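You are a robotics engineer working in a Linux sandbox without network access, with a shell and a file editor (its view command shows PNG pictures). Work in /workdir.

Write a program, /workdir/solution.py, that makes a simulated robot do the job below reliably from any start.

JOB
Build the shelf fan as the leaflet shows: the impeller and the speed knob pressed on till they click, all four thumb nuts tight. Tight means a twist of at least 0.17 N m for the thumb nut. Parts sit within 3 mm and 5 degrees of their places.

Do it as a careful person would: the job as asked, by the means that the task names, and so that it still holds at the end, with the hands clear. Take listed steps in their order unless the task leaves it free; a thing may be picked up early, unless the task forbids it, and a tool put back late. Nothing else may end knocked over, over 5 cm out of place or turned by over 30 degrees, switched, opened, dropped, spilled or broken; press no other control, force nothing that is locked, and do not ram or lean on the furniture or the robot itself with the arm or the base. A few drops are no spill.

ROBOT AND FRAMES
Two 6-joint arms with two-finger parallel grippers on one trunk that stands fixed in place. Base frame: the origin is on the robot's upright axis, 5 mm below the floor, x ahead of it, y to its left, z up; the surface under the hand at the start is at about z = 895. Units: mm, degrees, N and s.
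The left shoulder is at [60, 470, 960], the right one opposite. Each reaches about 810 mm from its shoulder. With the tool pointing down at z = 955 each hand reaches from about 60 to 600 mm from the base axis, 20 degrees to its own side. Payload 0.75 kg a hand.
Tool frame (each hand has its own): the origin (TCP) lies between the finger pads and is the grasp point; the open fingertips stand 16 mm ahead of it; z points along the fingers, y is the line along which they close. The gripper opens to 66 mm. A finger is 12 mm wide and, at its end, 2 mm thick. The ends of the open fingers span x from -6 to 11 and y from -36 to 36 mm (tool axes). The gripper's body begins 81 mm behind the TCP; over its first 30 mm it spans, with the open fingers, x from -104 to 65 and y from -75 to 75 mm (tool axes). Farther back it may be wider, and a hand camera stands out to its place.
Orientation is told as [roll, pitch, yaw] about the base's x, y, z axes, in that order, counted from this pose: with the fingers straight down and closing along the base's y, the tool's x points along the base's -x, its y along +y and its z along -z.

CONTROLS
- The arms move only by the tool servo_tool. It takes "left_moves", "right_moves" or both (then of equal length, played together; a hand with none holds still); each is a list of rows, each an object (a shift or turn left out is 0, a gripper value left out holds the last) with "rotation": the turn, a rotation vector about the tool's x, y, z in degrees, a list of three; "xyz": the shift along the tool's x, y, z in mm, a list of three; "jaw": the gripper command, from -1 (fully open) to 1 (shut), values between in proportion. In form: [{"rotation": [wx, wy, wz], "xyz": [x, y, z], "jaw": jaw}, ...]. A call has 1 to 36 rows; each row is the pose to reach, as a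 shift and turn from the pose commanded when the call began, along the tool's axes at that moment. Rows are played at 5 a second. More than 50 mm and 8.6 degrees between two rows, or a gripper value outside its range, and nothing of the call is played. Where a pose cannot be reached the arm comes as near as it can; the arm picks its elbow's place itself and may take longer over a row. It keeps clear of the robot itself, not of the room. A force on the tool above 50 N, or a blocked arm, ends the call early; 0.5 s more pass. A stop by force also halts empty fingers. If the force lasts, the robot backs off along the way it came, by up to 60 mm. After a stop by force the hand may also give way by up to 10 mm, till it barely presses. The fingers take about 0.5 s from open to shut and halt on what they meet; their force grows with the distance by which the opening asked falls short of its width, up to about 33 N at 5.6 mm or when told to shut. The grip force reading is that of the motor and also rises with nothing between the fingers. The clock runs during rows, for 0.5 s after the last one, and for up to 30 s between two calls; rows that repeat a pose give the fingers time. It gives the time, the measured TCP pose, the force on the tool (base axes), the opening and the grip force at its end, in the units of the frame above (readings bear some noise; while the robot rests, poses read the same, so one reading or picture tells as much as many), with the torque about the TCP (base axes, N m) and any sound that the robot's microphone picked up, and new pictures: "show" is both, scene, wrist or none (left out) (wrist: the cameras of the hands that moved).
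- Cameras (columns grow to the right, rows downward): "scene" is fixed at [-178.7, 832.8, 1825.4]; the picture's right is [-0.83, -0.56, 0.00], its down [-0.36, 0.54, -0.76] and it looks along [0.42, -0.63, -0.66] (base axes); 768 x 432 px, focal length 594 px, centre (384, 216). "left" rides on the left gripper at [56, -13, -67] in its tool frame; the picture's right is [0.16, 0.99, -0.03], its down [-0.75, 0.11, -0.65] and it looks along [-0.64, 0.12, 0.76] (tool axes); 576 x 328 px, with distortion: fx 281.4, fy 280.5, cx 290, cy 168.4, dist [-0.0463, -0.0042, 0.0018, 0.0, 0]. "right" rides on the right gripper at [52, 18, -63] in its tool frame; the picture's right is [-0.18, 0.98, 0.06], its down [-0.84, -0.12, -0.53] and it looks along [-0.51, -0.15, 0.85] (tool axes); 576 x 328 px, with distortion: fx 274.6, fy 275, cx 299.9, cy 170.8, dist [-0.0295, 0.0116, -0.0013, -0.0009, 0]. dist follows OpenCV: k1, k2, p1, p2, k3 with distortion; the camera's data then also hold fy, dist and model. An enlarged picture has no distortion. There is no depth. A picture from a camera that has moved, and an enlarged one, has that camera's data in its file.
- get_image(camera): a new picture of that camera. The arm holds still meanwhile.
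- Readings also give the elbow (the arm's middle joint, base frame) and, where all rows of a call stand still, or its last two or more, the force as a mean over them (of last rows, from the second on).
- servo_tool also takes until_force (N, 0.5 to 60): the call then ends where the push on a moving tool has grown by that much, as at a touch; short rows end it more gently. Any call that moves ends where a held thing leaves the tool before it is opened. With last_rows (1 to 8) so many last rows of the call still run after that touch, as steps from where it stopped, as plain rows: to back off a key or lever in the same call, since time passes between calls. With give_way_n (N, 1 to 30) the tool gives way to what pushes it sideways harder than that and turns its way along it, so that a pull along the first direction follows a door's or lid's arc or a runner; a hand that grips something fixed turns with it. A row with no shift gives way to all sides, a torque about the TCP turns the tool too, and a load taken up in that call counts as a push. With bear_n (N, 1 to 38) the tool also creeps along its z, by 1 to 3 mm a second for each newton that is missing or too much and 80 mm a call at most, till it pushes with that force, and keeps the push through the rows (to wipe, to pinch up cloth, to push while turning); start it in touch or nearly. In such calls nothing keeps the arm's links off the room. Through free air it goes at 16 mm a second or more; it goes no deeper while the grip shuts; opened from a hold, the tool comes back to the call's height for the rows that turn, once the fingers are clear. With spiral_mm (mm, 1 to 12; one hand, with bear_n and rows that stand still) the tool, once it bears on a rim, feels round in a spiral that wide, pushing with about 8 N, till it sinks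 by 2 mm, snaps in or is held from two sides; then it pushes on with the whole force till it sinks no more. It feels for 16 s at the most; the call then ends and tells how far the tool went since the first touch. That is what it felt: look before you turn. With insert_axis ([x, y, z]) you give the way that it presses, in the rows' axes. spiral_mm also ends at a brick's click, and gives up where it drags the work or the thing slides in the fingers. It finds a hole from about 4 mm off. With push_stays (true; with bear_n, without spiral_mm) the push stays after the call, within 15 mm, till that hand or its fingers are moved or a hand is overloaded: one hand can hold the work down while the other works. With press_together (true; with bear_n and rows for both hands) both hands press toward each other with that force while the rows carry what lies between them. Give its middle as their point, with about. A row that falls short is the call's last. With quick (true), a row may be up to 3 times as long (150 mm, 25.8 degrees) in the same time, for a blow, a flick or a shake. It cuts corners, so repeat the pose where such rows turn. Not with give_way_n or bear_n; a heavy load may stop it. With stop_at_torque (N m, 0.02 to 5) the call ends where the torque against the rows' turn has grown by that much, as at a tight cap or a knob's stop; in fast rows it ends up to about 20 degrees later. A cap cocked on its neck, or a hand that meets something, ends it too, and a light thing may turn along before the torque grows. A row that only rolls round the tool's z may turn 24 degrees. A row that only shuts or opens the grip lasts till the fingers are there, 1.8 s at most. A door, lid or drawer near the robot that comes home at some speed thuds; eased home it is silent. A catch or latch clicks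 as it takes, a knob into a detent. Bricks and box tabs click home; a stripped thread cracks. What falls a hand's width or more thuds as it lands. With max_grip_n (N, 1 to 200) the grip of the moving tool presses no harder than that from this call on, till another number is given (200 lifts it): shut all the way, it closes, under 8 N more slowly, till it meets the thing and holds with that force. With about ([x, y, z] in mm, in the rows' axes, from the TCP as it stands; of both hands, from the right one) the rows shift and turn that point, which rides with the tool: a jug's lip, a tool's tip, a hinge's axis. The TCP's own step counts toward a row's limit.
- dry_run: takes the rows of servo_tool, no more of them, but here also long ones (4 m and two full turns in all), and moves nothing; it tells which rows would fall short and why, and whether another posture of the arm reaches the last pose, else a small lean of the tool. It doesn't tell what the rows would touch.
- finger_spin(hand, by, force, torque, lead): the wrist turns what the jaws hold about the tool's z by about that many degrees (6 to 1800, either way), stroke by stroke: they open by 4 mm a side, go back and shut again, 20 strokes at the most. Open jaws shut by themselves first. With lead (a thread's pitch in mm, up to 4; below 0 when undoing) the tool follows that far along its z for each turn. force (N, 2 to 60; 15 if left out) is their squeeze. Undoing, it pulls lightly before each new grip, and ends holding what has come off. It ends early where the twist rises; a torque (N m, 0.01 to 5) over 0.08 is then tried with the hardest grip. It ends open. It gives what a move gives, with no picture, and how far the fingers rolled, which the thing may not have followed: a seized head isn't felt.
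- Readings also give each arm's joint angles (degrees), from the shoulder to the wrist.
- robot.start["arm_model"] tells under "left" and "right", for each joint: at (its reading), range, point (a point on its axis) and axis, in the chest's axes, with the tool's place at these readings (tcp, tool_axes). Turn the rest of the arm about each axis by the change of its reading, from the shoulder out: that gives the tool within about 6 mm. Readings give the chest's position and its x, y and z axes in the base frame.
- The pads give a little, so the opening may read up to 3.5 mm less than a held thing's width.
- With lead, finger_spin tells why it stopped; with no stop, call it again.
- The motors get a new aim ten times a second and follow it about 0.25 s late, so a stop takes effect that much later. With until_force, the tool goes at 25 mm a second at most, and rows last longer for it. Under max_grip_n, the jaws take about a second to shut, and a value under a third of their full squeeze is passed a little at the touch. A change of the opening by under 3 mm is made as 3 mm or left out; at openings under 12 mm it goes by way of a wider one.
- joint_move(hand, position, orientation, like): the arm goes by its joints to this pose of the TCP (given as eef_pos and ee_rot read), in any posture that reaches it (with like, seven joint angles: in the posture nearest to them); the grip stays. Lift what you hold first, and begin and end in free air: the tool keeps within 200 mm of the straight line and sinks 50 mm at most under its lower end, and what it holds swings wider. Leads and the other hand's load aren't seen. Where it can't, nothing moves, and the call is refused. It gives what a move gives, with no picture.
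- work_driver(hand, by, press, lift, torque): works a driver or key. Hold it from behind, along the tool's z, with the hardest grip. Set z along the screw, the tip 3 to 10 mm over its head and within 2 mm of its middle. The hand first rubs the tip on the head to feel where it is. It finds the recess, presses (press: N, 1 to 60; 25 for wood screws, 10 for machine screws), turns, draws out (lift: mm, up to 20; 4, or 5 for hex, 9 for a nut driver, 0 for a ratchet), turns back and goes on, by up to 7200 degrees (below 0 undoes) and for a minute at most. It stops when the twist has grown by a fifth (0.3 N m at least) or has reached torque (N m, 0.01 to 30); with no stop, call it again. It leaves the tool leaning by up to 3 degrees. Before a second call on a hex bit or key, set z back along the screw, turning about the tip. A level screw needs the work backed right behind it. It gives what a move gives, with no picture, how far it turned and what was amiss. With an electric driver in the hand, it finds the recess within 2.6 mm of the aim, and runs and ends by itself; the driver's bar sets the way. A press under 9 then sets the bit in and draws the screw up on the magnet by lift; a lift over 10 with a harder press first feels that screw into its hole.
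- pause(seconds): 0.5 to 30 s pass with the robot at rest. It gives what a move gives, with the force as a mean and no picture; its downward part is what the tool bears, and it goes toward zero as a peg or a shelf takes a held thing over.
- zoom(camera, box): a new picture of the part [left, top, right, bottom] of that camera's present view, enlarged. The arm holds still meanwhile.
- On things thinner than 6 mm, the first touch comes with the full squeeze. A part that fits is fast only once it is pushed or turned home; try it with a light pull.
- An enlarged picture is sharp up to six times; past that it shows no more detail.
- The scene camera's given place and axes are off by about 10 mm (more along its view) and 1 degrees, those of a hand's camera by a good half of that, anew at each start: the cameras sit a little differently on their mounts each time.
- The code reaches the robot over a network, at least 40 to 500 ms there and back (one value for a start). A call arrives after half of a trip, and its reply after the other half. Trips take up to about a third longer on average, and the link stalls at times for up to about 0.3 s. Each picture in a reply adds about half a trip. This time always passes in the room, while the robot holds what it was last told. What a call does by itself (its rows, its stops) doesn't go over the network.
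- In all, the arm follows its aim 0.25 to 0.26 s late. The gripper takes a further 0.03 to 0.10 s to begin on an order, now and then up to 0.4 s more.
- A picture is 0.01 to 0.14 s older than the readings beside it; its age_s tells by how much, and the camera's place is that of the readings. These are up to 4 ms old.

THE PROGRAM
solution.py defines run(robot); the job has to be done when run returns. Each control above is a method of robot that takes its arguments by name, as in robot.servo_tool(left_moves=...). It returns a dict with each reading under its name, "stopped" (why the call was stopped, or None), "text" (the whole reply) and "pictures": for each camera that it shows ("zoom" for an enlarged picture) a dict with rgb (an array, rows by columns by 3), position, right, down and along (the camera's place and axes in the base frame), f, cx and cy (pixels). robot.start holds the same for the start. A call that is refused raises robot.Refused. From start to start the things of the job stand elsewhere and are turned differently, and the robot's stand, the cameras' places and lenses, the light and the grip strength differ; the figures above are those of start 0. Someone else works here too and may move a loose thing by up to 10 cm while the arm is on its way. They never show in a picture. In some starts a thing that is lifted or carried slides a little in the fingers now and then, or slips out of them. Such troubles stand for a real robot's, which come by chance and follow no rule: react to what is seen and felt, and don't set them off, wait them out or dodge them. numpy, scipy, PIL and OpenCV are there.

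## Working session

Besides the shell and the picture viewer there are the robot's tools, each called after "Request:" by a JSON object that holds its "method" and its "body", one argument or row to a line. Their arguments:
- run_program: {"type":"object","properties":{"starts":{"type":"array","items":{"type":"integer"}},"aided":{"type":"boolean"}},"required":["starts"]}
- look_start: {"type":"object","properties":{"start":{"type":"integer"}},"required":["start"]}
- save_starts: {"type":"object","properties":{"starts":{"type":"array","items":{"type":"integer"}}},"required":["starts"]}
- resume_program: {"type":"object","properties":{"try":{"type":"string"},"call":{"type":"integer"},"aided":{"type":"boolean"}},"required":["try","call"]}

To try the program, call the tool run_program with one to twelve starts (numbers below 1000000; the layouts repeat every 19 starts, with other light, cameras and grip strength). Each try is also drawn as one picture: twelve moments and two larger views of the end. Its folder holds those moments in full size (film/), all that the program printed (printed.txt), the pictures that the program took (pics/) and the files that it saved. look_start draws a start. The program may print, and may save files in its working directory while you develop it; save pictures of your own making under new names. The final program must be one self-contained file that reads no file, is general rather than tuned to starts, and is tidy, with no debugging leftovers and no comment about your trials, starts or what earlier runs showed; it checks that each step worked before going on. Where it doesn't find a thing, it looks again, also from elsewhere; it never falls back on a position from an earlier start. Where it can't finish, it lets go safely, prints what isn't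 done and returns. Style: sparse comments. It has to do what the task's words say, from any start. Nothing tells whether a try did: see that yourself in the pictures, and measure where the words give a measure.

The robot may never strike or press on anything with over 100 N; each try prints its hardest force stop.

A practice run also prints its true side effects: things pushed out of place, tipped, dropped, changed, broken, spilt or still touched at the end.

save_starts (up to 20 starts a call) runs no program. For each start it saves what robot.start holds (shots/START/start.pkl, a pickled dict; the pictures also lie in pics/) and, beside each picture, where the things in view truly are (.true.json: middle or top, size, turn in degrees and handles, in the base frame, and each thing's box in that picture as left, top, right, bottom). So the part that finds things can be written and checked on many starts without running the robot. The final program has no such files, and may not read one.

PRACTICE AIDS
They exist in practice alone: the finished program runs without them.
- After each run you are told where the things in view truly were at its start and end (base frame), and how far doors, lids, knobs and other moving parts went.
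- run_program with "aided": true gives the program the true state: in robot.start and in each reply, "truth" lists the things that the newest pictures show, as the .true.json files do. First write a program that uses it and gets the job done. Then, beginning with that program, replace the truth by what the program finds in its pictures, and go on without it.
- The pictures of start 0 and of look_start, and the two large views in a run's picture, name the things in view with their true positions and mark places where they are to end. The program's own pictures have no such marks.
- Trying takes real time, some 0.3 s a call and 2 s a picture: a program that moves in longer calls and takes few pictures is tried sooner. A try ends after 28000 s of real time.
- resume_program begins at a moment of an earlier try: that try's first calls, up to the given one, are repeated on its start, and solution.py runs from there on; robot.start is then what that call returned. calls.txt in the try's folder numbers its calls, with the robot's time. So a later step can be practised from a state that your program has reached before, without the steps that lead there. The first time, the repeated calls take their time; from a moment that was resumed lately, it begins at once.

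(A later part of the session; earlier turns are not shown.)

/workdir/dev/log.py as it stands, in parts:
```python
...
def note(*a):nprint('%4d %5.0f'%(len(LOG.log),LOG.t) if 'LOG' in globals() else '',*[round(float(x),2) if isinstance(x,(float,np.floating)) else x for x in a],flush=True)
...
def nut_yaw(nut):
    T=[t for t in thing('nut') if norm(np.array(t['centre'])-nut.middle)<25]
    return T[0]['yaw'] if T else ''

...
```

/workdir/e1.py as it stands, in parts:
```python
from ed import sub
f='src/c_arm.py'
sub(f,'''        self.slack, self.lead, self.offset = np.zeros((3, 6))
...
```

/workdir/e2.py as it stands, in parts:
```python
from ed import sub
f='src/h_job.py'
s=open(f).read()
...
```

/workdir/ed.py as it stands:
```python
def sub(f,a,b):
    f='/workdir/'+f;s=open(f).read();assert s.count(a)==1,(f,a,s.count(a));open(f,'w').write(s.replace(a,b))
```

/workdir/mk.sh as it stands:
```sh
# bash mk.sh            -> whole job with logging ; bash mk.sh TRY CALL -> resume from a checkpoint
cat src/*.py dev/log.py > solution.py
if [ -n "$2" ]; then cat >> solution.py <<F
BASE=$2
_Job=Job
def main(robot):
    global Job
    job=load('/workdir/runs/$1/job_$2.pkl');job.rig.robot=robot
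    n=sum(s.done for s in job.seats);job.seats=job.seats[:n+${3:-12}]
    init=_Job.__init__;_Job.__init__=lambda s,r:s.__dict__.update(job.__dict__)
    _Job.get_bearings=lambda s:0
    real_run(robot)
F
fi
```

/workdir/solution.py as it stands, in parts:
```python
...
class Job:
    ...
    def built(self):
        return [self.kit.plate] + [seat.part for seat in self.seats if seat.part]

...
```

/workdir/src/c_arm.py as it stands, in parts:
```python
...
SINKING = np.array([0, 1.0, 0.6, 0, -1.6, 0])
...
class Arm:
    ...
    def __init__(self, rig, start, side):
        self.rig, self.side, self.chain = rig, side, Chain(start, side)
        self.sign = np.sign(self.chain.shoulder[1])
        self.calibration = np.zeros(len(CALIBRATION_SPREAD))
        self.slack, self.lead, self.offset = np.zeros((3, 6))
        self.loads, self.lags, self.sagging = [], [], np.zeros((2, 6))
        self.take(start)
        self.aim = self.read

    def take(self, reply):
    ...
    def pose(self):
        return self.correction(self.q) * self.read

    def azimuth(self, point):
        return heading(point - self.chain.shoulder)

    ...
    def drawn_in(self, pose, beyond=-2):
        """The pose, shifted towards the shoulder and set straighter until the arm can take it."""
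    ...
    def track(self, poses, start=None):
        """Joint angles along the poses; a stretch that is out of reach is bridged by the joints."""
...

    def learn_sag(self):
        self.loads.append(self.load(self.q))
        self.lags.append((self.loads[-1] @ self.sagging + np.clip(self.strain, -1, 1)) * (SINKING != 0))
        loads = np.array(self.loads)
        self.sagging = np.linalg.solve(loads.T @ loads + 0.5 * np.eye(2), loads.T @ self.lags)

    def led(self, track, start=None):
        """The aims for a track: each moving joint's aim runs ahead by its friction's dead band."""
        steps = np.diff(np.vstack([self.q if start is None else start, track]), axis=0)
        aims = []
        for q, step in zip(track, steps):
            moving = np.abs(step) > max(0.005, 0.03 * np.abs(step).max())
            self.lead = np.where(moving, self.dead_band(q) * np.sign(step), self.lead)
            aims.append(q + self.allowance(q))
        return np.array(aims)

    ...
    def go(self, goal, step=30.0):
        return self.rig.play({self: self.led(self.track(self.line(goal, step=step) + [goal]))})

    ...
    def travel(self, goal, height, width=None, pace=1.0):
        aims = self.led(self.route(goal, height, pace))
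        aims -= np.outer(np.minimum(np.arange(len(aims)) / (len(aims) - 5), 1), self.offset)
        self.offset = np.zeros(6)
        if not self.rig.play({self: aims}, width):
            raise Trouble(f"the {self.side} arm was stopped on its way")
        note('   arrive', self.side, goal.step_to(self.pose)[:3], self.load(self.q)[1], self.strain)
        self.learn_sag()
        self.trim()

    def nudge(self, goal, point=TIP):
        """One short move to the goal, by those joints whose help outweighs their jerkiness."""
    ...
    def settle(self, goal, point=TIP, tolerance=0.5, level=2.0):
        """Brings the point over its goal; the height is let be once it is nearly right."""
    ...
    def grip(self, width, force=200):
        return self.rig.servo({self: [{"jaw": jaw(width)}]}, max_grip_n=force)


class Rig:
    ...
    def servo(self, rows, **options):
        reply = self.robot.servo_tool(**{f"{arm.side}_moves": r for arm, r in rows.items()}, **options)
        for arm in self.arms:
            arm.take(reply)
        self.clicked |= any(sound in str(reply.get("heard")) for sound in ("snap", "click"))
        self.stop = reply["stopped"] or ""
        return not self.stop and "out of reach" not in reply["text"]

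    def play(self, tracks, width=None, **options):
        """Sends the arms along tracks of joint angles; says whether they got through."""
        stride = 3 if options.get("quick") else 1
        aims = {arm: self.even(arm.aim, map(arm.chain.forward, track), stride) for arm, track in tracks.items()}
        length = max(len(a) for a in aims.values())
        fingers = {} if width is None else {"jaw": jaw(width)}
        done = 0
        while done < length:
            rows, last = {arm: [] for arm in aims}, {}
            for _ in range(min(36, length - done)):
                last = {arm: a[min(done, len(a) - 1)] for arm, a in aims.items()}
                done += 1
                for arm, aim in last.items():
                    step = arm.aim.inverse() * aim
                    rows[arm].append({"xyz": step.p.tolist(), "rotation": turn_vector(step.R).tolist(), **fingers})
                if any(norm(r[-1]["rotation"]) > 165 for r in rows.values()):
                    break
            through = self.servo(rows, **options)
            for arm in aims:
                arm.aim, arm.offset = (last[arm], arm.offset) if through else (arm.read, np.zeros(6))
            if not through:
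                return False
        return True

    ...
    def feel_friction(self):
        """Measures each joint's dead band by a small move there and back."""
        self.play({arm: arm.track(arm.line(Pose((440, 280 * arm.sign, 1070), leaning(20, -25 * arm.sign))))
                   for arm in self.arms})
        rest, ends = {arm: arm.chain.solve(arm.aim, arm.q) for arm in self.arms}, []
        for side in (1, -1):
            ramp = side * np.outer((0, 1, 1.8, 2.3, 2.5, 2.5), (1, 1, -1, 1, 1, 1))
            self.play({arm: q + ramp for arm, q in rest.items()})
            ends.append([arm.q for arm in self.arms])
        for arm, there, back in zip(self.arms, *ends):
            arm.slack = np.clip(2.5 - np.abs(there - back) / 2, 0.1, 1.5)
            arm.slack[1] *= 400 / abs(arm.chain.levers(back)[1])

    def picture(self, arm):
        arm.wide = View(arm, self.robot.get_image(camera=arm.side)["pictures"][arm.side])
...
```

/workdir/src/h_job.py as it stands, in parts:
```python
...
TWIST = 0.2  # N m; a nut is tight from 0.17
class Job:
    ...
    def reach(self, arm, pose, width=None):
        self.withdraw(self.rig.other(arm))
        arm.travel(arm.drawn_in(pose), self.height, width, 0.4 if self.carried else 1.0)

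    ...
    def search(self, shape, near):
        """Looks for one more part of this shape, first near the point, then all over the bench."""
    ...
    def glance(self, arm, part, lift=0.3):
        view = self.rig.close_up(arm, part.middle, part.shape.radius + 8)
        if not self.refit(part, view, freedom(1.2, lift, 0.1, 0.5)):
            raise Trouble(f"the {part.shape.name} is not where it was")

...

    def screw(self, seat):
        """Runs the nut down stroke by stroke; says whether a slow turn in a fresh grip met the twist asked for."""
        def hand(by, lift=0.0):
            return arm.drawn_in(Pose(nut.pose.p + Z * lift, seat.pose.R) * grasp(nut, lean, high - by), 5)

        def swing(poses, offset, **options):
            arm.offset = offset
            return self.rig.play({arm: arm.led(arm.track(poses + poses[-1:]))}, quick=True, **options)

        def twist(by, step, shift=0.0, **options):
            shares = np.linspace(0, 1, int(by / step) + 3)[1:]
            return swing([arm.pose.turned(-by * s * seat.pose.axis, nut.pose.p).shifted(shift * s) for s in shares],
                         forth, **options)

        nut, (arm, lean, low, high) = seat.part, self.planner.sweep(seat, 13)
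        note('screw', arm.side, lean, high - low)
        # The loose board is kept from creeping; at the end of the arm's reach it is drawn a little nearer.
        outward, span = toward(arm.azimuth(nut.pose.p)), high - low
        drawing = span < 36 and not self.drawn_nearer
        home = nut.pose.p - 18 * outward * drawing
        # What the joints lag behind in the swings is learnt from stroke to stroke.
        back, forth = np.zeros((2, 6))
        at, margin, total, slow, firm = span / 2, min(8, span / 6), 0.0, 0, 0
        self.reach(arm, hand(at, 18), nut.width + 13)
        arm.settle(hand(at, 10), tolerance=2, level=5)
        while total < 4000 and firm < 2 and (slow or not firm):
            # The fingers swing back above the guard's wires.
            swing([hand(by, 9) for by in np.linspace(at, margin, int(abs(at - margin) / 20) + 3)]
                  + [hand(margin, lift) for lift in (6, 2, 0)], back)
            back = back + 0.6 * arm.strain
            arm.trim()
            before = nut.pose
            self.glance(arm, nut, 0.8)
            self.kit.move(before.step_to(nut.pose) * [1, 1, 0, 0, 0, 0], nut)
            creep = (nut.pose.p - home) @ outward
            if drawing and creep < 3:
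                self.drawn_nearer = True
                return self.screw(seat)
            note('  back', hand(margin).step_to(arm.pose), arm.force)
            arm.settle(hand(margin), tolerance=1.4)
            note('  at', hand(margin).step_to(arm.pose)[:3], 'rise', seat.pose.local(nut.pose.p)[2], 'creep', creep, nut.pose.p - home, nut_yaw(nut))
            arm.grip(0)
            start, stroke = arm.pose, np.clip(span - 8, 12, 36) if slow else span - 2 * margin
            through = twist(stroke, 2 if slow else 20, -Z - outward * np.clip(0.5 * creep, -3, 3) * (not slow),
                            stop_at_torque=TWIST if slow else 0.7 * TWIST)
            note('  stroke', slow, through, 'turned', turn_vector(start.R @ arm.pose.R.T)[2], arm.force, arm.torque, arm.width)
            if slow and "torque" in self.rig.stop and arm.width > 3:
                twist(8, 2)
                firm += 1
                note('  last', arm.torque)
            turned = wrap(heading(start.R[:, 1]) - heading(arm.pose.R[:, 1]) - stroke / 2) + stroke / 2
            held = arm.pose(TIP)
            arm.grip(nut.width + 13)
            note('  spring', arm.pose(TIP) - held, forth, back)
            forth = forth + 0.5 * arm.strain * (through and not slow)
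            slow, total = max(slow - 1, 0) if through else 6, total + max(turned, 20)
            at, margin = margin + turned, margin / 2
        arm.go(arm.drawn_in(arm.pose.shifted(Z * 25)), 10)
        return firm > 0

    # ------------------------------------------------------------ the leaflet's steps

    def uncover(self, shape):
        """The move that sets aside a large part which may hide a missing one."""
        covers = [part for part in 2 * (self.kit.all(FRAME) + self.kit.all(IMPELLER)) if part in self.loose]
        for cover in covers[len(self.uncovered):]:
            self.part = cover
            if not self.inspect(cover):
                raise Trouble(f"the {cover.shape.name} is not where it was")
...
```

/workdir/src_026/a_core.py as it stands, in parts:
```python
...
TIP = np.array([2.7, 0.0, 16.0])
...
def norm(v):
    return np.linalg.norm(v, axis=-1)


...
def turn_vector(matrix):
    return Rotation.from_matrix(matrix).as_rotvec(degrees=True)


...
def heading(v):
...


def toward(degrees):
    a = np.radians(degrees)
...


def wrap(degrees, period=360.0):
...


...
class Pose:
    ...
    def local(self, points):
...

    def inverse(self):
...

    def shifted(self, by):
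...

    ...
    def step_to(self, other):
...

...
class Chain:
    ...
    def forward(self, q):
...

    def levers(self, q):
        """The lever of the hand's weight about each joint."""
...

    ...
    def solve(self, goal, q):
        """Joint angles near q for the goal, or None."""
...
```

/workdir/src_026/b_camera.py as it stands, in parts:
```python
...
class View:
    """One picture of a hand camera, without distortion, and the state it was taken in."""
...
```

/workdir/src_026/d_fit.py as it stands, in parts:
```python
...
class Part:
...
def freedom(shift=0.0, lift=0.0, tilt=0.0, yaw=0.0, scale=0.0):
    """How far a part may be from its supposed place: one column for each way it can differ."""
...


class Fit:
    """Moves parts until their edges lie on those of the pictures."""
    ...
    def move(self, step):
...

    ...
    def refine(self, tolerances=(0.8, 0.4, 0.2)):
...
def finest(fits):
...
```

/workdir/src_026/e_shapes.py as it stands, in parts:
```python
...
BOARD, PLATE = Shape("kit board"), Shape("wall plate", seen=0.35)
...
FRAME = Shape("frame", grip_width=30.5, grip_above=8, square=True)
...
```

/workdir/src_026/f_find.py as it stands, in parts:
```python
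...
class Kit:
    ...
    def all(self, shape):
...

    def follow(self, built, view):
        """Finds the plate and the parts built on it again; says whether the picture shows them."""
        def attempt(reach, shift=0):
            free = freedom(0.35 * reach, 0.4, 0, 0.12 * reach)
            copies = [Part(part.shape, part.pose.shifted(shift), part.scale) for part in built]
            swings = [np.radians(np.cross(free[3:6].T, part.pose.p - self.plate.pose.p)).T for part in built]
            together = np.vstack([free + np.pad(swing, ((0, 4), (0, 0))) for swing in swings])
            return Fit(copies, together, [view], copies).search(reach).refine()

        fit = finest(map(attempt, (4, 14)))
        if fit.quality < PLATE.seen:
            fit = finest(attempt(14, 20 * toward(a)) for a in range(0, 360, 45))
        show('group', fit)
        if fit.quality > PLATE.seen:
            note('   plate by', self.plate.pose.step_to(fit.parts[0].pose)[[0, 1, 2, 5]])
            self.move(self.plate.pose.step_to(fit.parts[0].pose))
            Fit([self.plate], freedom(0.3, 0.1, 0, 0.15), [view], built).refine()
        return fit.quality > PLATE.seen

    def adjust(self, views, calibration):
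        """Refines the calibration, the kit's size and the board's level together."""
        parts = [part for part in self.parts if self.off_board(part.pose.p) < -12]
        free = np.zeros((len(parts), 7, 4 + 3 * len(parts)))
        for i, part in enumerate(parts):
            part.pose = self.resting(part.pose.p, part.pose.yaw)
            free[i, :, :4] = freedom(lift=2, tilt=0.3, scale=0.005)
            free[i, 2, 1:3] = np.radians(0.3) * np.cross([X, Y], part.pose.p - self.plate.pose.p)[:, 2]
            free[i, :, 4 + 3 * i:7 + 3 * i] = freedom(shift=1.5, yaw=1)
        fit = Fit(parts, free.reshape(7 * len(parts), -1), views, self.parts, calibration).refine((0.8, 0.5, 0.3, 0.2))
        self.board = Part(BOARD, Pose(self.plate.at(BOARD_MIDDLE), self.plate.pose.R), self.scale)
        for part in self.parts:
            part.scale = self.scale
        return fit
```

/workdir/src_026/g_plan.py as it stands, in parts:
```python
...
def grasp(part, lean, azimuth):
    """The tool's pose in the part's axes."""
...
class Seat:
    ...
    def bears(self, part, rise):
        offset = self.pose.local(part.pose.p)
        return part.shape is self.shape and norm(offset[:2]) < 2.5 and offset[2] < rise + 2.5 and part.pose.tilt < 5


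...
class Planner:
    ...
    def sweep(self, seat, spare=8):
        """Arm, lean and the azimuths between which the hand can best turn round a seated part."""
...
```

```bash
cd /workdir && cat > e3.py <<'E'
from ed import sub
f='src/c_arm.py'
sub(f,'''        self.loads, self.lags, self.sagging = [], [], np.zeros((2, 6))
''','''        self.sag_sums, self.sagging = np.zeros((2, 8)), np.zeros((2, 6))
''')
s=open(f).read()
a=s.index('    def learn_sag');b=s.index('    def led(')
s=s[:a]+'''    def learn_sag(self):
        """Fits the joints' lag at the ends of the last moves as a straight function of the load."""
        load = self.load(self.q)
        lag = load @ self.sagging + np.clip(self.strain, -1, 1) * (SINKING != 0)
        self.sag_sums = 0.85 * self.sag_sums + np.outer(load, np.r_[load, lag])
        self.sagging = np.linalg.solve(self.sag_sums[:, :2] + 0.4 * np.eye(2), self.sag_sums[:, 2:])

'''+s[b:]
open(f,'w').write(s)
sub(f,"if not self.rig.play({self: aims}, width):","if not self.rig.play({self: aims}, width, quick=pace > 1):")
sub(f,'''        for arm in self.arms:
            arm.take(reply)
        self.clicked |= any(sound in str(reply.get("heard")) for sound in ("snap", "click"))
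        self.stop = reply["stopped"] or ""
        return not self.stop and "out of reach" not in reply["text"]
''','''        self.clicked |= any(sound in str(reply.get("heard")) for sound in ("snap", "click"))
        self.stop, short = reply["stopped"] or "", "out of reach" in reply["text"]
        for arm in self.arms:
            arm.take(reply)
            if self.stop or short and arm in rows:
                arm.aim, arm.offset = arm.read, np.zeros(6)
        return not (self.stop or short)
''')
sub(f,'''            through = self.servo(rows, **options)
            for arm in aims:
                arm.aim, arm.offset = (last[arm], arm.offset) if through else (arm.read, np.zeros(6))
            if not through:
                return False
''','''            if not self.servo(rows, **options):
                return False
            for arm, aim in last.items():
                arm.aim = aim
''')
sub(f,'''"""Measures each joint's dead band by a small move there and back."""''','''"""Measures each joint's dead band, and the aim in its middle, by a small move there and back."""''')
sub(f,'''            arm.slack[1] *= 400 / abs(arm.chain.levers(back)[1])
''','''            arm.slack[1] *= 400 / abs(arm.chain.levers(back)[1])
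            arm.aim = arm.chain.forward((there + back) / 2 + ramp[-1])
''')
f='src/h_job.py'
s=open(f).read()
a=s.index('    def screw(');b=s.index('    # ------------------------------------------------------------ the leaflet')
s=s[:a]+'''    def screw(self, seat):
        """Runs the nut down stroke by stroke; says whether a slow turn in a fresh grip met the twist asked for."""
        def hand(lift=0.0):
            return arm.drawn_in(Pose(nut.pose.p + Z * lift, seat.pose.R) * grasp(nut, lean, high), 5)

        def twist(by, step, shift=0.0, **options):
            shares = np.r_[np.linspace(0, 1, int(by / step) + 3)[1:], 1]
            poses = [arm.pose.turned(-by * s * seat.pose.axis, nut.pose.p).shifted(shift * s) for s in shares]
            arm.offset = lag
            return self.rig.play({arm: arm.led(arm.track(poses))}, quick=True, **options)

        nut, (arm, lean, low, high) = seat.part, self.planner.sweep(seat, 13)
        note('screw', arm.side, lean, high - low)
        # The loose board is kept from creeping; at the end of the arm's reach it is drawn a little nearer.
        outward, span = toward(arm.azimuth(nut.pose.p)), high - low
        drawing = span < 36 and not self.drawn_nearer
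        home = nut.pose.p - 18 * outward * drawing
        lag, total, slow, firm = np.zeros(6), 0.0, 0, 0
        self.reach(arm, hand(18), nut.width + 13)
        while total < 4000 and firm < 2 and (slow or not firm):
            if total:
                arm.travel(hand(15), hand(30).p[2], pace=2.5)
            before = nut.pose
            self.glance(arm, nut, 0.8)
            self.kit.move(before.step_to(nut.pose) * [1, 1, 0, 0, 0, 0], nut)
            creep = (nut.pose.p - home) @ outward
            if drawing and creep < 3:
                self.drawn_nearer = True
                return self.screw(seat)
            arm.settle(hand(15), tolerance=2.5, level=8)
            for lift in (5, 0):
                arm.nudge(hand(lift))
            arm.settle(hand(), tolerance=1.4)
            note('  at', hand().step_to(arm.pose)[:3], 'rise', seat.pose.local(nut.pose.p)[2], 'creep', creep, nut.pose.p - home, nut_yaw(nut))
            arm.grip(0)
            start, stroke = arm.pose, np.clip(span - 8, 12, 36) if slow else span
            through = twist(stroke, 2 if slow else 20, -1.5 * Z - outward * np.clip(0.5 * creep, -3, 3) * (not slow),
                            stop_at_torque=TWIST if slow else 0.7 * TWIST)
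            note('  stroke', slow, through, 'turned', turn_vector(start.R @ arm.pose.R.T)[2], arm.force, arm.torque, arm.width)
            if slow and "torque" in self.rig.stop and arm.width > 3:
                twist(8, 2)
                firm += 1
                note('  last', arm.torque)
            turned = wrap(heading(start.R[:, 1]) - heading(arm.pose.R[:, 1]) - stroke / 2) + stroke / 2
            held = arm.pose(TIP)
            arm.grip(nut.width + 13)
            note('  spring', held - start(TIP), arm.pose(TIP) - held, lag)
            lag = lag + 0.5 * arm.strain * (through and not slow)
            slow, total = max(slow - 1, 0) if through else 6, total + max(turned, 20)
        arm.go(arm.drawn_in(arm.pose.shifted(Z * 25)), 10)
        return firm > 0

'''+s[b:]
open(f,'w').write(s)
E
python e3.py; bash nt.sh 027_start109 371 1200 | grep -E " at |stroke|spring" | awk 'NR<16 || (NR>150 && NR<160)' | cut -c1-140
```

```text
 376 791 at [-0.73 -0.45 -1. ] rise 5.25 creep 18.55 [ 14.34 -11.76 0.33] 52.0
 378 794 stroke 0 True turned 13.13 [12.5 -8.6 1. ] [0.09 0.13 0.02] 21.6
 379 795 spring [-2.41 0.32 -2.01] [0. 0. 0. 0. 0. 0.] [-0.1 0.1 0.03 0.37 0.08 0.16]
 385 805 at [-0.72 -1.88 -1.67] rise 5.05 creep 17.26 [ 14.07 -10.06 0.12] 39.0
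 387 808 stroke 0 True turned 16.81 [ 14.5 -11.1 -0.4] [ 0.14 -0.03 -0.01] 22.2
 388 809 spring [-1.13 1.02 2.78] [-0.05 0.11 -0.26 0.03 0.05 0.05] [-0.25 0.49 0.34 0.48 -0.15 0.44]
 390 811 at [ 0.54 0.47 -0.98] rise 5.06 creep 17.0 [ 13.14 -10.8 0.14] 23.0
 392 814 stroke 0 True turned 18.29 [ 13.7 -11.6 -0.6] [0.2 0.05 0.08] 21.9
 393 815 spring [-1. 0.85 0.54] [-0.07 0.16 -0.21 0.15 0.33 0.1 ] [-0.27 0.42 0.41 0.43 -0.25 0.58]
 396 820 at [-1.01 0.75 0.48] rise 4.87 creep 17.15 [ 13.43 -10.67 -0.05] 7.0
 398 823 stroke 0 True turned 19.17 [ 15.4 -13.2 -0.5] [ 0.08 -0.09 0.07] 22.2
 399 824 spring [-1.99 0.11 -0.25] [-0.09 0.24 -0.3 0.31 0.51 0.03] [-0.35 0.58 0. 0.47 0.15 0.45]
 401 826 at [0.75 0.17 0.56] rise 5.08 creep 17.2 [ 13.38 -10.81 0.15] -10.0
 403 829 stroke 0 True turned 19.67 [ 15.8 -13.1 0.5] [ 0.18 -0.04 0. ] 21.9
 404 830 spring [-1.72 0.33 -1.27] [-0.11 0.22 -0.17 0.15 0.45 0. ] [-0.33 0.53 0.14 0.46 0.15 0.49]
 749 1326 at [ 0.84 0.11 -0.83] rise 3.17 creep 14.28 [11.39 -8.62 -1.75] -174.0
 751 1329 stroke 0 True turned 19.95 [ 13.5 -11.5 0. ] [ 0.12 -0.07 0.05] 22.2
 752 1330 spring [-1.55 0.84 -1.6 ] [-0.18 0.1 -0.05 0.25 0.18 0.14] [-0.31 0.79 -0.19 0.64 0.27 0.13]
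 754 1332 at [ 0.03 0.65 -1.91] rise 2.98 creep 14.45 [11.37 -8.93 -1.94] 167.0
 756 1335 stroke 0 True turned 19.88 [ 14.2 -12. -1. ] [ 0.17 -0.03 0.03] 22.2
 757 1336 spring [-1.95 0.74 -1.31] [-0.19 0.02 0.11 0.15 0.02 0.14] [-0.32 0.73 -0.27 0.72 0.27 0.22]
 762 1343 at [ 0.07 -1.22 -0.97] rise 2.91 creep 14.65 [11.43 -9.16 -2.01] 149.0
 764 1346 stroke 0 True turned 20.04 [11. -9.2 0.5] [0.15 0.11 0.08] 21.9
 765 1348 spring [-0.83 1.03 -0.5 ] [-0.21 0.05 -0.01 0.13 0.14 0.05] [-0.38 0.7 -0.01 0.74 0.18 0.11]
```

```bash
cd /workdir && cat > e4.py <<'E'
from ed import sub
f='src/f_find.py'
s=open(f).read()
a=s.index('    def follow(');b=s.index('    def adjust(')
s=s[:a]+'''    def follow(self, built, view):
        """Finds the plate and the parts built on it again; says whether the picture shows them."""
        def attempt(pose, reach, tilt=0.0):
            free = freedom(0.35 * reach, 0.4 + tilt, tilt, 0.12 * reach + tilt)
            copies = [Part(part.shape, pose * plate.inverse() * part.pose, part.scale) for part in built]
            swings = [np.radians(np.cross(free[3:6].T, part.pose.p - pose.p)).T for part in copies]
            together = np.vstack([free + np.pad(swing, ((0, 4), (0, 0))) for swing in swings])
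            return Fit(copies, together, [view], copies).search(reach).refine()

        plate = self.plate.pose
        level = finest(attempt(plate, reach) for reach in (4, 14))
        if level.quality < PLATE.seen:
            level = finest([level] + [attempt(plate.turned(Z * yaw).shifted(20 * toward(a)), 14)
                                      for a in range(0, 360, 45) for yaw in (-8, 0, 8)])
        fit = level
        for reach in (12, 8, 4) * int(level.quality < 0.48):
            fit = finest([fit, attempt(fit.parts[0].pose, reach, reach / 6)])
        fit = fit if fit.quality > level.quality + 0.04 else level
        show('group', fit)
        if fit.quality < PLATE.seen:
            return False
        note('   plate by', plate.step_to(fit.parts[0].pose), level.quality)
        if fit is level:
            self.move(plate.step_to(fit.parts[0].pose))
        else:  # it has ridden up out of its nest
            for part, copy in zip(built, fit.parts):
                part.pose = copy.pose
        Fit([self.plate], freedom(0.3, 0.1, 0, 0.15), [view], built).refine()
        return True

'''+s[b:]
open(f,'w').write(s)
sub('src/g_plan.py','''        offset = self.pose.local(part.pose.p)
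        return part.shape is self.shape and norm(offset[:2]) < 2.5 and offset[2] < rise + 2.5 and part.pose.tilt < 5
''','''        lie = self.pose.inverse() * part.pose
        return part.shape is self.shape and norm(lie.p[:2]) < 2.5 and lie.p[2] < rise + 2.5 and lie.tilt < 5
''')
E
python e4.py; cat > t_fol.py <<'E'
exec(open('env.py').read())
def view_at(d,job,L,n):
    name,k,r=L[n-1];arm=[a for a in job.rig.arms if a.side==k['camera']][0]
    prev=[x[2] for x in L[:n] if x[0]=='servo_tool'][-1]
    for a in job.rig.arms:a.take(prev)
    f=f'{d}/pics/{n:03d}_zoom';p=json.load(open(f+'.json'));p['rgb']=cv2.imread(f+'.png')[...,::-1]
    return View(arm,p),r.get('truth',[])
if __name__=='__main__':
  note=lambda *a:0;Q=[]
  def show(t,f):Q.append(f.quality)
  for d,c,ns in (('027_start100',377,(403,580,582,585,668,764,851,1029)),('027_start110',896,(938,1188,1302,1308)),('027_start113',384,(617,619,622,782,784,786,788)),('026_start100',388,(478,619,621,623)),('026_start110',372,(454,457,479,481,483))):
    d='runs/'+d;job=load(f'{d}/job_{c}.pkl');s,L=pickle.load(open(d+'/log.pkl','rb'))
    for n in ns:
        v,T=view_at(d,job,L,n);t=time.time();ok=job.kit.follow(job.built,v);fr=job.kit.all(FRAME)[0];T=[t for t in T if t['name']=='fan frame']
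        print(d[-12:],n,ok,'q %.2f'%Q[-1],*([fr.middle-T[0]['centre'],'yaw %.1f tilt %.1f/%d'%(wrap(fr.pose.yaw-T[0]['yaw'],90),fr.pose.tilt,T[0]['tilt'])] if T else []),'%.0fs'%(time.time()-t))
E
python t_fol.py
```

```text
Traceback (most recent call last):
  File "/workdir/t_fol.py", line 14, in <module>
    v,T=view_at(d,job,L,n);t=time.time();ok=job.kit.follow(job.built,v);fr=job.kit.all(FRAME)[0];T=[t for t in T if t['name']=='fan frame']
        ~~~~~~~^^^^^^^^^^^
  File "/workdir/t_fol.py", line 6, in view_at
    f=f'{d}/pics/{n:03d}_zoom';p=json.load(open(f+'.json'));p['rgb']=cv2.imread(f+'.png')[...,::-1]
                                           ~~~~^^^^^^^^^^^
FileNotFoundError: [Errno 2] No such file or directory: 'runs/027_start100/pics/403_zoom.json'
```

```bash
cd /workdir && ls runs/027_start100/pics | grep png | sort -n | awk 'NR<8 || (NR>100 && NR<125)' | tr '\n' ' '; grep -E "zoom|get_image" runs/027_start100/calls.txt | awk 'NR<5 || (NR>97 && NR<122){printf "%s ", $1}'; ls runs/027_start100/pics | grep -c png;  grep -cE "zoom|get_image" runs/027_start100/calls.txt
```

```text
000_left.png 000_right.png 000_scene.png 002_left.png 003_right.png 005_left.png 006_right.png 425_zoom.png 433_zoom.png 445_zoom.png 446_zoom.png 450_zoom.png 455_zoom.png 460_zoom.png 471_zoom.png 482_zoom.png 488_zoom.png 496_zoom.png 509_zoom.png 515_zoom.png 523_zoom.png 528_zoom.png 533_zoom.png 540_zoom.png 548_zoom.png 556_zoom.png 563_zoom.png 569_zoom.png 577_zoom.png 588_zoom.png 594_zoom.png 2 3 5 6 384 392 403 404 408 413 418 428 439 445 453 465 471 479 484 489 495 503 511 518 524 531 542 548 248
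245
```

```bash
cd /workdir && python - <<'E'
from ed import sub
sub('t_fol.py',"f=f'{d}/pics/{n:03d}_zoom'","f=sorted(glob.glob(d+'/pics/*.png'),key=lambda x:int(x.split('/')[-1].split('_')[0]))[2+sum(x[0]!='servo_tool' for x in L[:n])][:-4]")
E
python t_fol.py
```

```text
027_start100 403 True q 0.54 [-1.99 -1.9   0.78] yaw 0.1 tilt 0.1/0 1s
027_start100 580 True q 0.48 [-2.16 -0.21 -0.38] yaw -0.9 tilt 2.8/2 12s
027_start100 582 True q 0.48 [-2.27 -0.88 -0.22] yaw -0.6 tilt 2.8/2 1s
027_start100 585 True q 0.45 [-1.71  0.08  0.12] yaw -1.5 tilt 2.8/2 2s
027_start100 668 True q 0.49 [-0.42  0.13 -0.28] yaw -1.0 tilt 0.8/1 12s
027_start100 764 True q 0.53 [-1.88 -0.37  0.55] yaw 0.0 tilt 1.3/2 2s
027_start100 851 True q 0.53 [-2.41 -1.55  0.22] yaw 0.3 tilt 1.3/2 1s
027_start100 1029 True q 0.52 [-2.4  -1.76 -0.25] yaw 0.4 tilt 1.3/1 11s
027_start110 938 True q 0.52 [-2.23 -3.06  0.17] yaw 0.3 tilt 0.9/1 3s
027_start110 1188 False q 0.12 [-33.23 -70.06  -0.83] yaw 23.3 tilt 0.9/2 14s
027_start110 1302 False q 0.11 [-44.23 -76.06  -0.83] yaw 33.3 tilt 0.9/2 13s
027_start110 1308 False q 0.15 [-44.23 -76.06  -0.83] yaw 33.3 tilt 0.9/2 10s
027_start113 617 True q 0.52 [ 0.16 -3.24  0.68] yaw 0.0 tilt 2.3/2 14s
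027_start113 619 True q 0.54 [ 0.63 -2.66  0.21] yaw -0.2 tilt 2.3/2 1s
027_start113 622 True q 0.56 [ 0.26 -3.56  0.27] yaw 0.0 tilt 2.3/2 1s
027_start113 782 True q 0.50 [-0.16 -2.64  0.05] yaw -0.4 tilt 2.3/2 1s
027_start113 784 True q 0.54 [ 0.06 -2.46  0.03] yaw -0.6 tilt 2.3/2 1s
027_start113 786 True q 0.56 [ 0.1  -3.05 -0.05] yaw -0.6 tilt 2.3/2 1s
027_start113 788 True q 0.55 [-0.08 -2.38  0.3 ] yaw -0.5 tilt 2.3/2 1s
026_start100 478 True q 0.57 [-1.53 -1.35  0.63] yaw -0.2 tilt 2.3/2 2s
026_start100 619 True q 0.48 [-1.84 -1.44  0.36] yaw 0.5 tilt 2.3/2 1s
026_start100 621 True q 0.47 [-1.26 -1.24  0.32] yaw 0.3 tilt 2.3/2 2s
026_start100 623 True q 0.52 [-1.79 -1.68  0.48] yaw 0.6 tilt 2.3/2 1s
026_start110 454 True q 0.46 [-1.01 -3.39  0.23] yaw -0.9 tilt 1.3/2 13s
026_start110 457 True q 0.47 [-0.71 -2.83  0.56] yaw -0.7 tilt 1.3/2 2s
026_start110 479 True q 0.53 [-0.86 -3.8  -0.02] yaw -0.5 tilt 1.3/2 11s
026_start110 481 True q 0.47 [-0.94 -3.61  0.11] yaw -0.4 tilt 1.3/2 2s
026_start110 483 True q 0.54 [-1.07 -3.58  0.1 ] yaw -0.4 tilt 1.3/2 1s
```

```bash
cd /workdir && python - <<'E'
from ed import sub
sub('src/f_find.py','''        for reach in (12, 8, 4) * int(level.quality < 0.48):
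            fit = finest([fit, attempt(fit.parts[0].pose, reach, reach / 6)])
''','''        if level.quality < 0.48 and built[-1].shape in self.COLOURS:
            for reach in (12, 8, 4):
                fit = finest([fit, attempt(fit.parts[0].pose, reach, reach / 6)])
''')
E
bash mk.sh && echo "LIMIT=4800" >> solution.py && python -c "import solution"
```

```text
(no output)
```

Request:
{"method": "run_program", "body": {
  "starts": [100,110,113],
  "aided": true
}}

```text
start 100: the program crashed; ended at 4802 s after 2225 calls; force stops 0; side effects: none; picture: runs/028_start100/film.png
truly, at the start (base frame, mm): fan frame middle [603.0, 164.0, 917.0], turned 75.0 degrees; finger guard middle [526.0, -245.0, 907.0], turned 89.0 degrees; spacer middle [590.0, 261.0, 904.0], turned 19.0 degrees; spacer middle [530.0, 359.0, 897.0], turned -14.0 degrees; spacer middle [403.0, 278.0, 899.0], turned -92.0 degrees; spacer middle [618.0, 316.0, 904.0], turned -100.0 degrees; fan impeller middle [475.0, 184.0, 913.0], turned 123.0 degrees; thumb nut middle [408.0, -208.0, 906.0], turned -71.0 degrees; thumb nut middle [382.0, -130.0, 906.0], turned 126.0 degrees; thumb nut middle [385.0, -239.0, 906.0], turned 169.0 degrees; thumb nut middle [569.0, -390.0, 906.0], turned 93.0 degrees; speed knob middle [480.0, -350.0, 907.0], turned 172.0 degrees; shelf fan kit board middle [522.0, -27.0, 897.0], turned -96.0 degrees; wall plate middle [556.0, -30.0, 931.0], turned -96.0 degrees
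truly, at the end (base frame, mm): fan frame middle [555.0, 5.0, 931.0], turned 85.0 degrees; finger guard middle [554.0, 4.0, 958.0], turned 174.0 degrees; spacer middle [500.0, -40.0, 907.0], turned -19.0 degrees; spacer middle [509.0, 60.0, 907.0], turned -120.0 degrees; fan impeller middle [555.0, 5.0, 933.0], turned 86.0 degrees; thumb nut middle [510.0, 60.0, 961.0], turned -116.0 degrees; thumb nut middle [610.0, 50.0, 961.0], turned 67.0 degrees; thumb nut middle [500.0, -41.0, 961.0], turned 26.0 degrees; thumb nut middle [601.0, -50.0, 961.0], turned 0.0 degrees; speed knob middle [400.0, -227.0, 907.0], turned -175.0 degrees
truly, parts that move: misting bottle trigger turns from 0 (shut) to 20 (open) degrees: -0 at the start, -0 to -0 on the way, -0 at the end
Trying again: the thumb nut is not where it was.
Trying again: the thumb nut is not where it was.
Trying again: the thumb nut is not where it was.
Trying again: the thumb nut is not on its seat.
Trying again: the speed knob is not where it was.
Trying again: the speed knob sits badly in the fingers.
Trying again: the speed knob sits badly in the fingers.
Trying again: the speed knob sits badly in the fingers.
Trying again: no hand gets at the speed knob.
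Trying again: no hand gets at the speed knob.
Trying again: no hand gets at the speed knob.
dev time limit

start 110: the program ran to its end; ended at 2907 s after 1535 calls; force stops 0; side effects: none; picture: runs/028_start110/film.png
truly, at the start (base frame, mm): fan frame middle [577.0, 117.0, 908.0], turned 172.0 degrees; finger guard middle [537.0, -258.0, 898.0], turned -8.0 degrees; spacer middle [597.0, 233.0, 896.0], turned 51.0 degrees; spacer middle [543.0, 324.0, 888.0], turned -44.0 degrees; spacer middle [540.0, 217.0, 896.0], turned -99.0 degrees; spacer middle [389.0, 285.0, 896.0], turned 45.0 degrees; fan impeller middle [433.0, 129.0, 904.0], turned -163.0 degrees; thumb nut middle [391.0, -216.0, 897.0], turned 167.0 degrees; thumb nut middle [375.0, -266.0, 897.0], turned -164.0 degrees; thumb nut middle [354.0, -209.0, 892.0], turned -27.0 degrees; thumb nut middle [580.0, -423.0, 897.0], turned 104.0 degrees; speed knob middle [515.0, -397.0, 898.0], turned 120.0 degrees; seed cloth middle [511.0, 643.0, 890.0], its own corners [[372.0, 763.0, 879.0], [364.0, 555.0, 884.0], [654.0, 538.0, 883.0], [659.0, 717.0, 886.0]], 59% lying open; shelf fan kit board middle [506.0, -60.0, 888.0], turned -92.0 degrees; wall plate middle [540.0, -61.0, 922.0], turned -92.0 degrees
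truly, at the end (base frame, mm): fan frame middle [541.0, -27.0, 923.0], turned 177.0 degrees; finger guard middle [541.0, -28.0, 949.0], turned -3.0 degrees; spacer middle [595.0, 21.0, 898.0], turned 61.0 degrees; spacer middle [488.0, -76.0, 898.0], turned -66.0 degrees; spacer middle [493.0, 26.0, 898.0], turned -116.0 degrees; spacer middle [590.0, -81.0, 898.0], turned 9.0 degrees; fan impeller middle [541.0, -28.0, 925.0], turned 167.0 degrees; thumb nut middle [590.0, -81.0, 952.0], turned 157.0 degrees; thumb nut middle [493.0, 25.0, 952.0], turned 142.0 degrees; thumb nut middle [488.0, -76.0, 952.0], turned 125.0 degrees; thumb nut middle [594.0, 21.0, 952.0], turned 30.0 degrees; speed knob middle [537.0, -132.0, 924.0], turned 147.0 degrees; seed cloth middle [511.0, 643.0, 890.0], its own corners [[372.0, 763.0, 879.0], [364.0, 555.0, 884.0], [654.0, 538.0, 883.0], [659.0, 717.0, 886.0]], 59% lying open; misting bottle middle [675.0, 497.0, 996.0], turned 168.0 degrees; wall plate middle [540.0, -62.0, 922.0], turned -92.0 degrees
truly, parts that move: misting bottle trigger turns from 0 (shut) to 20 (open) degrees: -0 at the start, -0 to -0 on the way, -0 at the end
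Trying again: the right arm can't reach [488. -81. 987.].
The fan is built.

start 113: the program ran to its end; ended at 3719 s after 1763 calls; force stops 0; side effects: none; picture: runs/028_start113/film.png
truly, at the start (base frame, mm): fan frame middle [594.0, 157.0, 921.0], turned 98.0 degrees; finger guard middle [555.0, -229.0, 911.0], turned 107.0 degrees; spacer middle [413.0, 290.0, 909.0], turned -162.0 degrees; spacer middle [473.0, 287.0, 909.0], turned -108.0 degrees; spacer middle [667.0, 187.0, 901.0], turned 79.0 degrees; spacer middle [665.0, 383.0, 901.0], turned 114.0 degrees; fan impeller middle [452.0, 153.0, 917.0], turned -26.0 degrees; thumb nut middle [372.0, -177.0, 910.0], turned 161.0 degrees; thumb nut middle [454.0, -155.0, 910.0], turned 17.0 degrees; thumb nut middle [456.0, -244.0, 910.0], turned -134.0 degrees; thumb nut middle [521.0, -376.0, 910.0], turned 134.0 degrees; speed knob middle [639.0, -307.0, 904.0], turned -155.0 degrees; shelf fan kit board middle [510.0, -27.0, 902.0], turned -94.0 degrees; seed cloth middle [541.0, 676.0, 904.0], its own corners [[406.0, 801.0, 893.0], [391.0, 593.0, 898.0], [680.0, 566.0, 897.0], [691.0, 745.0, 900.0]], 59% lying open; wall plate middle [543.0, -29.0, 934.0], turned -94.0 degrees
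truly, at the end (base frame, mm): fan frame middle [545.0, 4.0, 935.0], turned 175.0 degrees; finger guard middle [544.0, 4.0, 961.0], turned 85.0 degrees; spacer middle [590.0, -50.0, 912.0], turned 161.0 degrees; spacer middle [501.0, 57.0, 912.0], turned -127.0 degrees; spacer middle [492.0, -41.0, 912.0], turned 45.0 degrees; spacer middle [599.0, 49.0, 912.0], turned 64.0 degrees; fan impeller middle [545.0, 4.0, 937.0], turned -60.0 degrees; thumb nut middle [598.0, 49.0, 963.0], turned 151.0 degrees; thumb nut middle [590.0, -49.0, 963.0], turned 2.0 degrees; thumb nut middle [455.0, -244.0, 910.0], turned -134.0 degrees; thumb nut middle [500.0, 57.0, 963.0], turned 96.0 degrees; speed knob middle [639.0, -307.0, 904.0], turned -155.0 degrees
truly, parts that move: misting bottle trigger turns from 0 (shut) to 20 (open) degrees: -0 at the start, -0 to -0 on the way, -0 at the end
Trying again: the impeller is not where it was.
Trying again: the thumb nut is not home.
Trying again: the thumb nut is not home.
Trying again: the thumb nut is not home.
Trying again: the thumb nut is not home.
Trying again: the thumb nut is not home.
Trying again: the thumb nut is not home.
Trying again: the thumb nut is not home.
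Trying again: the thumb nut is not home.
Trying again: the thumb nut is not home.
Trying again: the thumb nut is not home.
Trying again: the thumb nut is not home.
Stopped: the thumb nut could not be fitted.
Not fitted: thumb nut, thumb nut, speed knob.
```

```bash
cd /workdir; python sc.py 028 | cut -c1-150 | head -16; grep -E "group|seated|plate by" runs/028_start113/notes.txt | awk '$1>1000' | head -24 | sed -E 's/  */ /g' | cut -c1-130; grep -E "TROUBLE|PLAN|inspect|hold |search|>>|moved in" runs/028_start100/notes.txt | awk '$1>350' | sed -E 's/  */ /g' | cut -c1-140 | tail -52
```

```text
## runs/028_start100
384 l 49 70 f*5 nut [70 71 73 70] sum 284 tq [0.07, 0.09, 0.07] [] creep -0..2 rise 4.3
451 l 49 80 f*18FSS nut [80 79 78 11] sum 1519 tq [-0.02, -0.27, -0.48] [0.26, 0.24] creep -2..3 rise 0.7
711 r 49 80 f*25FSS nut [82 80 31  9] sum 1880 tq [-0.21, -0.3, -0.34] [0.4, 0.36] creep 0..5 rise 0.8
1108 l 37 130 f*4FssssssfffffffFSS nut [130 132  73  11] sum 1872 tq [-0.23, -0.17, -0.4] [0.23, 0.48] creep -11..1 rise 1.1
1493 r 34 120 f*15FSS nut [120 120  76  10] sum 1882 tq [-0.35, -0.32, -0.31] [0.35, 0.38] creep -0..1 rise 1.6
## runs/028_start110
407 l 49 70 f*27FSS nut [65 67 49  2] sum 1826 tq [-0.23, -0.12, -0.07] [0.16, 0.19] creep 0..2 rise 0.9
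774 r 43 100 f*18FSS nut [94 90 78  4] sum 1839 tq [-0.12, -0.07, -0.01] [0.2, 0.2] creep -0..1 rise 1.5
1052 l 30 110 f*16FSS nut [103 116  70   4] sum 1838 tq [-0.3, -0.13, -0.27] [0.18, 0.31] creep -0..0 rise 1.2
1299 r 17 140 f*10 nut [141 141 134 141] sum 1255 tq [0.09, 0.08, 0.1] [] creep 0..1 rise 3.4
1420 r 17 140 f*3FSS nut [150 140  22   2] sum 448 tq [-0.31, -0.07, -0.05] [0.27, 0.32] creep 1..2 rise 2.0
## runs/028_start113
555 l 49 80 f*22FSS nut [79 80 77  4] sum 1830 tq [0.12, -0.34, -0.18] [0.21, 0.23] creep -0..1 rise 0.7
826 r 49 90 f*20FSS nut [90 89 22  8] sum 1833 tq [-0.29, -0.35, -0.33] [0.37, 0.2] creep -1..1 rise 0.5
1127 l 30 120 f*15FSS nut [120 120  32   6] sum 1845 tq [-0.35, -0.32, -0.41] [0.26, 0.27] creep -1..-0 rise 2.9
1069 2362 group wall plate q 0.46 ev 119.59 [541.92 -32.92 904.14] tilt 1.0 wob 0.35
1069 2362 plate by [-1.1 -0.34 0.37 0. 0. -0.28] 0.46
1070 2362 seated? True [0.31 0.44 0.26] 0.46
1126 2484 group wall plate q 0.51 ev 145.81 [542.84 -33.36 903.88] tilt 1.0 wob 1.2
1126 2484 plate by [ 0.77 -0.4 -0.26 0. 0. 0.2 ] 0.51
1127 2484 seated? True [0.23 0.05 6.52] 0.23
1300 2811 group wall plate q 0.52 ev 147.31 [542.46 -32.35 903.4 ] tilt 1.0 wob 0.57
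1300 2811 plate by [ 0.73 1.45 -0.47 0. -0. 0.14] 0.52
1301 2811 seated? True [ 0.11 -0.01 2.78] 0.17
1303 2817 group wall plate q 0.51 ev 139.99 [542.43 -32.77 903.43] tilt 1.0 wob 0.61
1303 2817 plate by [-0.05 -0.38 0.03 -0. -0. 0.11] 0.51
1304 2817 seated? True [-0.63 0.3 2.98] 0.4
1306 2824 group wall plate q 0.48 ev 127.25 [542.8 -32.26 903.54] tilt 1.0 wob 1.98
1306 2824 plate by [ 0.57 0.39 0.1 0. 0. -0.1 ] 0.48
1307 2824 seated? True [ 0.25 -0.72 3.07] 0.11
1309 2832 group wall plate q 0.54 ev 152.47 [542.69 -32.6 903.14] tilt 1.0 wob 1.27
1309 2832 plate by [ 0.09 -0.2 -0.42 0. 0. -0.07] 0.54
1310 2832 seated? True [ 0.03 -0.3 3.27] 0.37
1340 2890 group wall plate q 0.51 ev 144.7 [542.77 -32.81 903.25] tilt 1.0 wob 0.86
1340 2890 plate by [ 0.44 -0.06 0.09 0. -0. 0.32] 0.51
1341 2890 seated? True [-0.22 -0.16 3.46] 0.41
1343 2896 group wall plate q 0.49 ev 135.27 [542.76 -33.33 903.04] tilt 1.0 wob 0.68
1343 2896 plate by [-0.09 -0.5 -0.24 0. -0. 0.08] 0.49
1344 2896 seated? True [-0.67 0.64 2.96] 0.48
1942 3586 inspect speed knob q 0.55 ev 8.23 [500.09 -2.05 907.81] tilt 45.79 wob 0.07
1946 3596 inspect speed knob q 0.58 ev 8.9 [499.73 -1.41 908.4 ] tilt 45.15 wob 0.05
1946 3596 TROUBLE no hand gets at the speed knob
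1952 3616 search [499.75 -1.42 897.89] []
1958 3656 search [501.52 -24.99 897.9 ] []
1965 3703 search [521.43 95.06 897.92] [array([499.84, -39.96, 897.85])]
1970 3746 inspect speed knob q 0.17 ev 6.09 [500.16 -42.52 898.63] tilt 1.49 wob 0.63
1976 3760 search [378.32 -4.56 897.64] []
1982 3797 search [624.73 -45.42 898.16] [array([495.62, -0.77, 933.96])]
1987 3814 inspect speed knob q 0.18 ev 7.56 [495.76 -3.18 934.56] tilt 29.46 wob 0.17
1994 3833 search [ 481.62 -145.04 897.88] [array([374.34, -87.1 , 909.89])]
1998 3859 inspect speed knob q 0.16 ev 12.01 [370.53 -87.88 906.04] tilt 119.55 wob 0.85
2005 3877 search [398.22 115.49 897.66] [array([481.46, 49.28, 957.96])]
2009 3892 inspect speed knob q 0.24 ev 11.06 [481.03 49.78 961.43] tilt 48.58 wob 0.29
2015 3907 search [644.64 74.63 898.18] []
2022 3952 search [ 358.41 -124.61 897.62] []
2028 3983 search [ 604.83 -165.47 898.14] [array([467.11, -39.42, 956.63])]
2032 3998 inspect speed knob q 0.17 ev 8.66 [474.23 -23.25 959.15] tilt 97.32 wob 0.34
2039 4017 search [541.34 215.11 897.94] [array([575.15, 63.24, 912.17])]
2043 4036 inspect speed knob q 0.41 ev 7.53 [573. 63.95 912.11] tilt 66.01 wob 0.04
2049 4050 search [418.13 235.54 897.68] [array([326.54, 187.54, 899.5 ])]
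2053 4065 inspect speed knob q 0.18 ev 9.34 [335. 185.66 899.2 ] tilt 80.6 wob 1.33
2059 4080 search [664.54 194.68 898.19] [array([537.85, 73.76, 924. ])]
2063 4091 inspect speed knob q 0.0 ev 0.57 [537.85 78.23 897.95] tilt 0.12 wob 0.09
2070 4110 search [ 461.71 -265.09 897.86] [array([ 364.88, -174.76, 911.68])]
2074 4125 inspect speed knob q 0.18 ev 9.64 [ 364.52 -172.14 904.14] tilt 116.3 wob 2.12
2080 4139 search [ 338.51 -244.66 897.6 ] []
2086 4167 search [ 584.92 -285.52 898.12] [array([ 718.04, -223.64, 914.18])]
2090 4181 inspect speed knob q 0.3 ev 12.46 [ 718.14 -220.97 912.62] tilt 124.29 wob 0.79
2097 4199 search [561.24 335.16 897.96] []
2103 4225 search [438.03 355.59 897.7 ] []
2109 4251 search [684.45 314.74 898.21] []
2116 4281 search [ 441.81 -385.14 897.84] [array([ 356.14, -255.52, 913.2 ])]
2120 4293 inspect speed knob q 0.13 ev 7.44 [ 336.77 -255.58 915.82] tilt 140.14 wob 0.22
2126 4307 search [ 318.6 -364.71 897.58] []
2132 4335 search [ 565.02 -405.57 898.1 ] []
2138 4359 search [511. -26.56 897.92] [array([571.23, -63.4 , 932.51])]
2142 4394 inspect speed knob q 0.16 ev 8.35 [565.57 -75.25 934.61] tilt 99.73 wob 0.57
2148 4409 search [501.52 -24.99 897.9 ] []
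2154 4454 search [624.73 -45.42 898.16] []
2161 4500 search [521.43 95.06 897.92] []
2168 4547 search [ 481.62 -145.04 897.88] [array([374.16, -93.1 , 905.95])]
2172 4575 inspect speed knob q 0.18 ev 12.15 [370.79 -93.13 905.41] tilt 119.9 wob 0.25
2178 4589 search [378.32 -4.56 897.64] []
2184 4628 search [ 604.83 -165.47 898.14] [array([473.49, -41.01, 950.41])]
2188 4641 inspect speed knob q 0.22 ev 10.51 [477.25 -38.09 948.69] tilt 85.55 wob 0.39
2195 4662 search [644.64 74.63 898.18] []
2202 4709 search [ 358.41 -124.61 897.62] []
2209 4745 search [398.22 115.49 897.66] [array([485.34, 47.45, 955.52])]
2213 4759 inspect speed knob q 0.26 ev 10.48 [485.71 49.64 957.41] tilt 49.45 wob 0.1
2220 4778 search [ 461.71 -265.09 897.86] [array([ 364.87, -178.67, 911.03])]
2224 4796 inspect speed knob q 0.13 ev 7.94 [ 347.2 -175.39 901.79] tilt 64.64 wob 1.22
```

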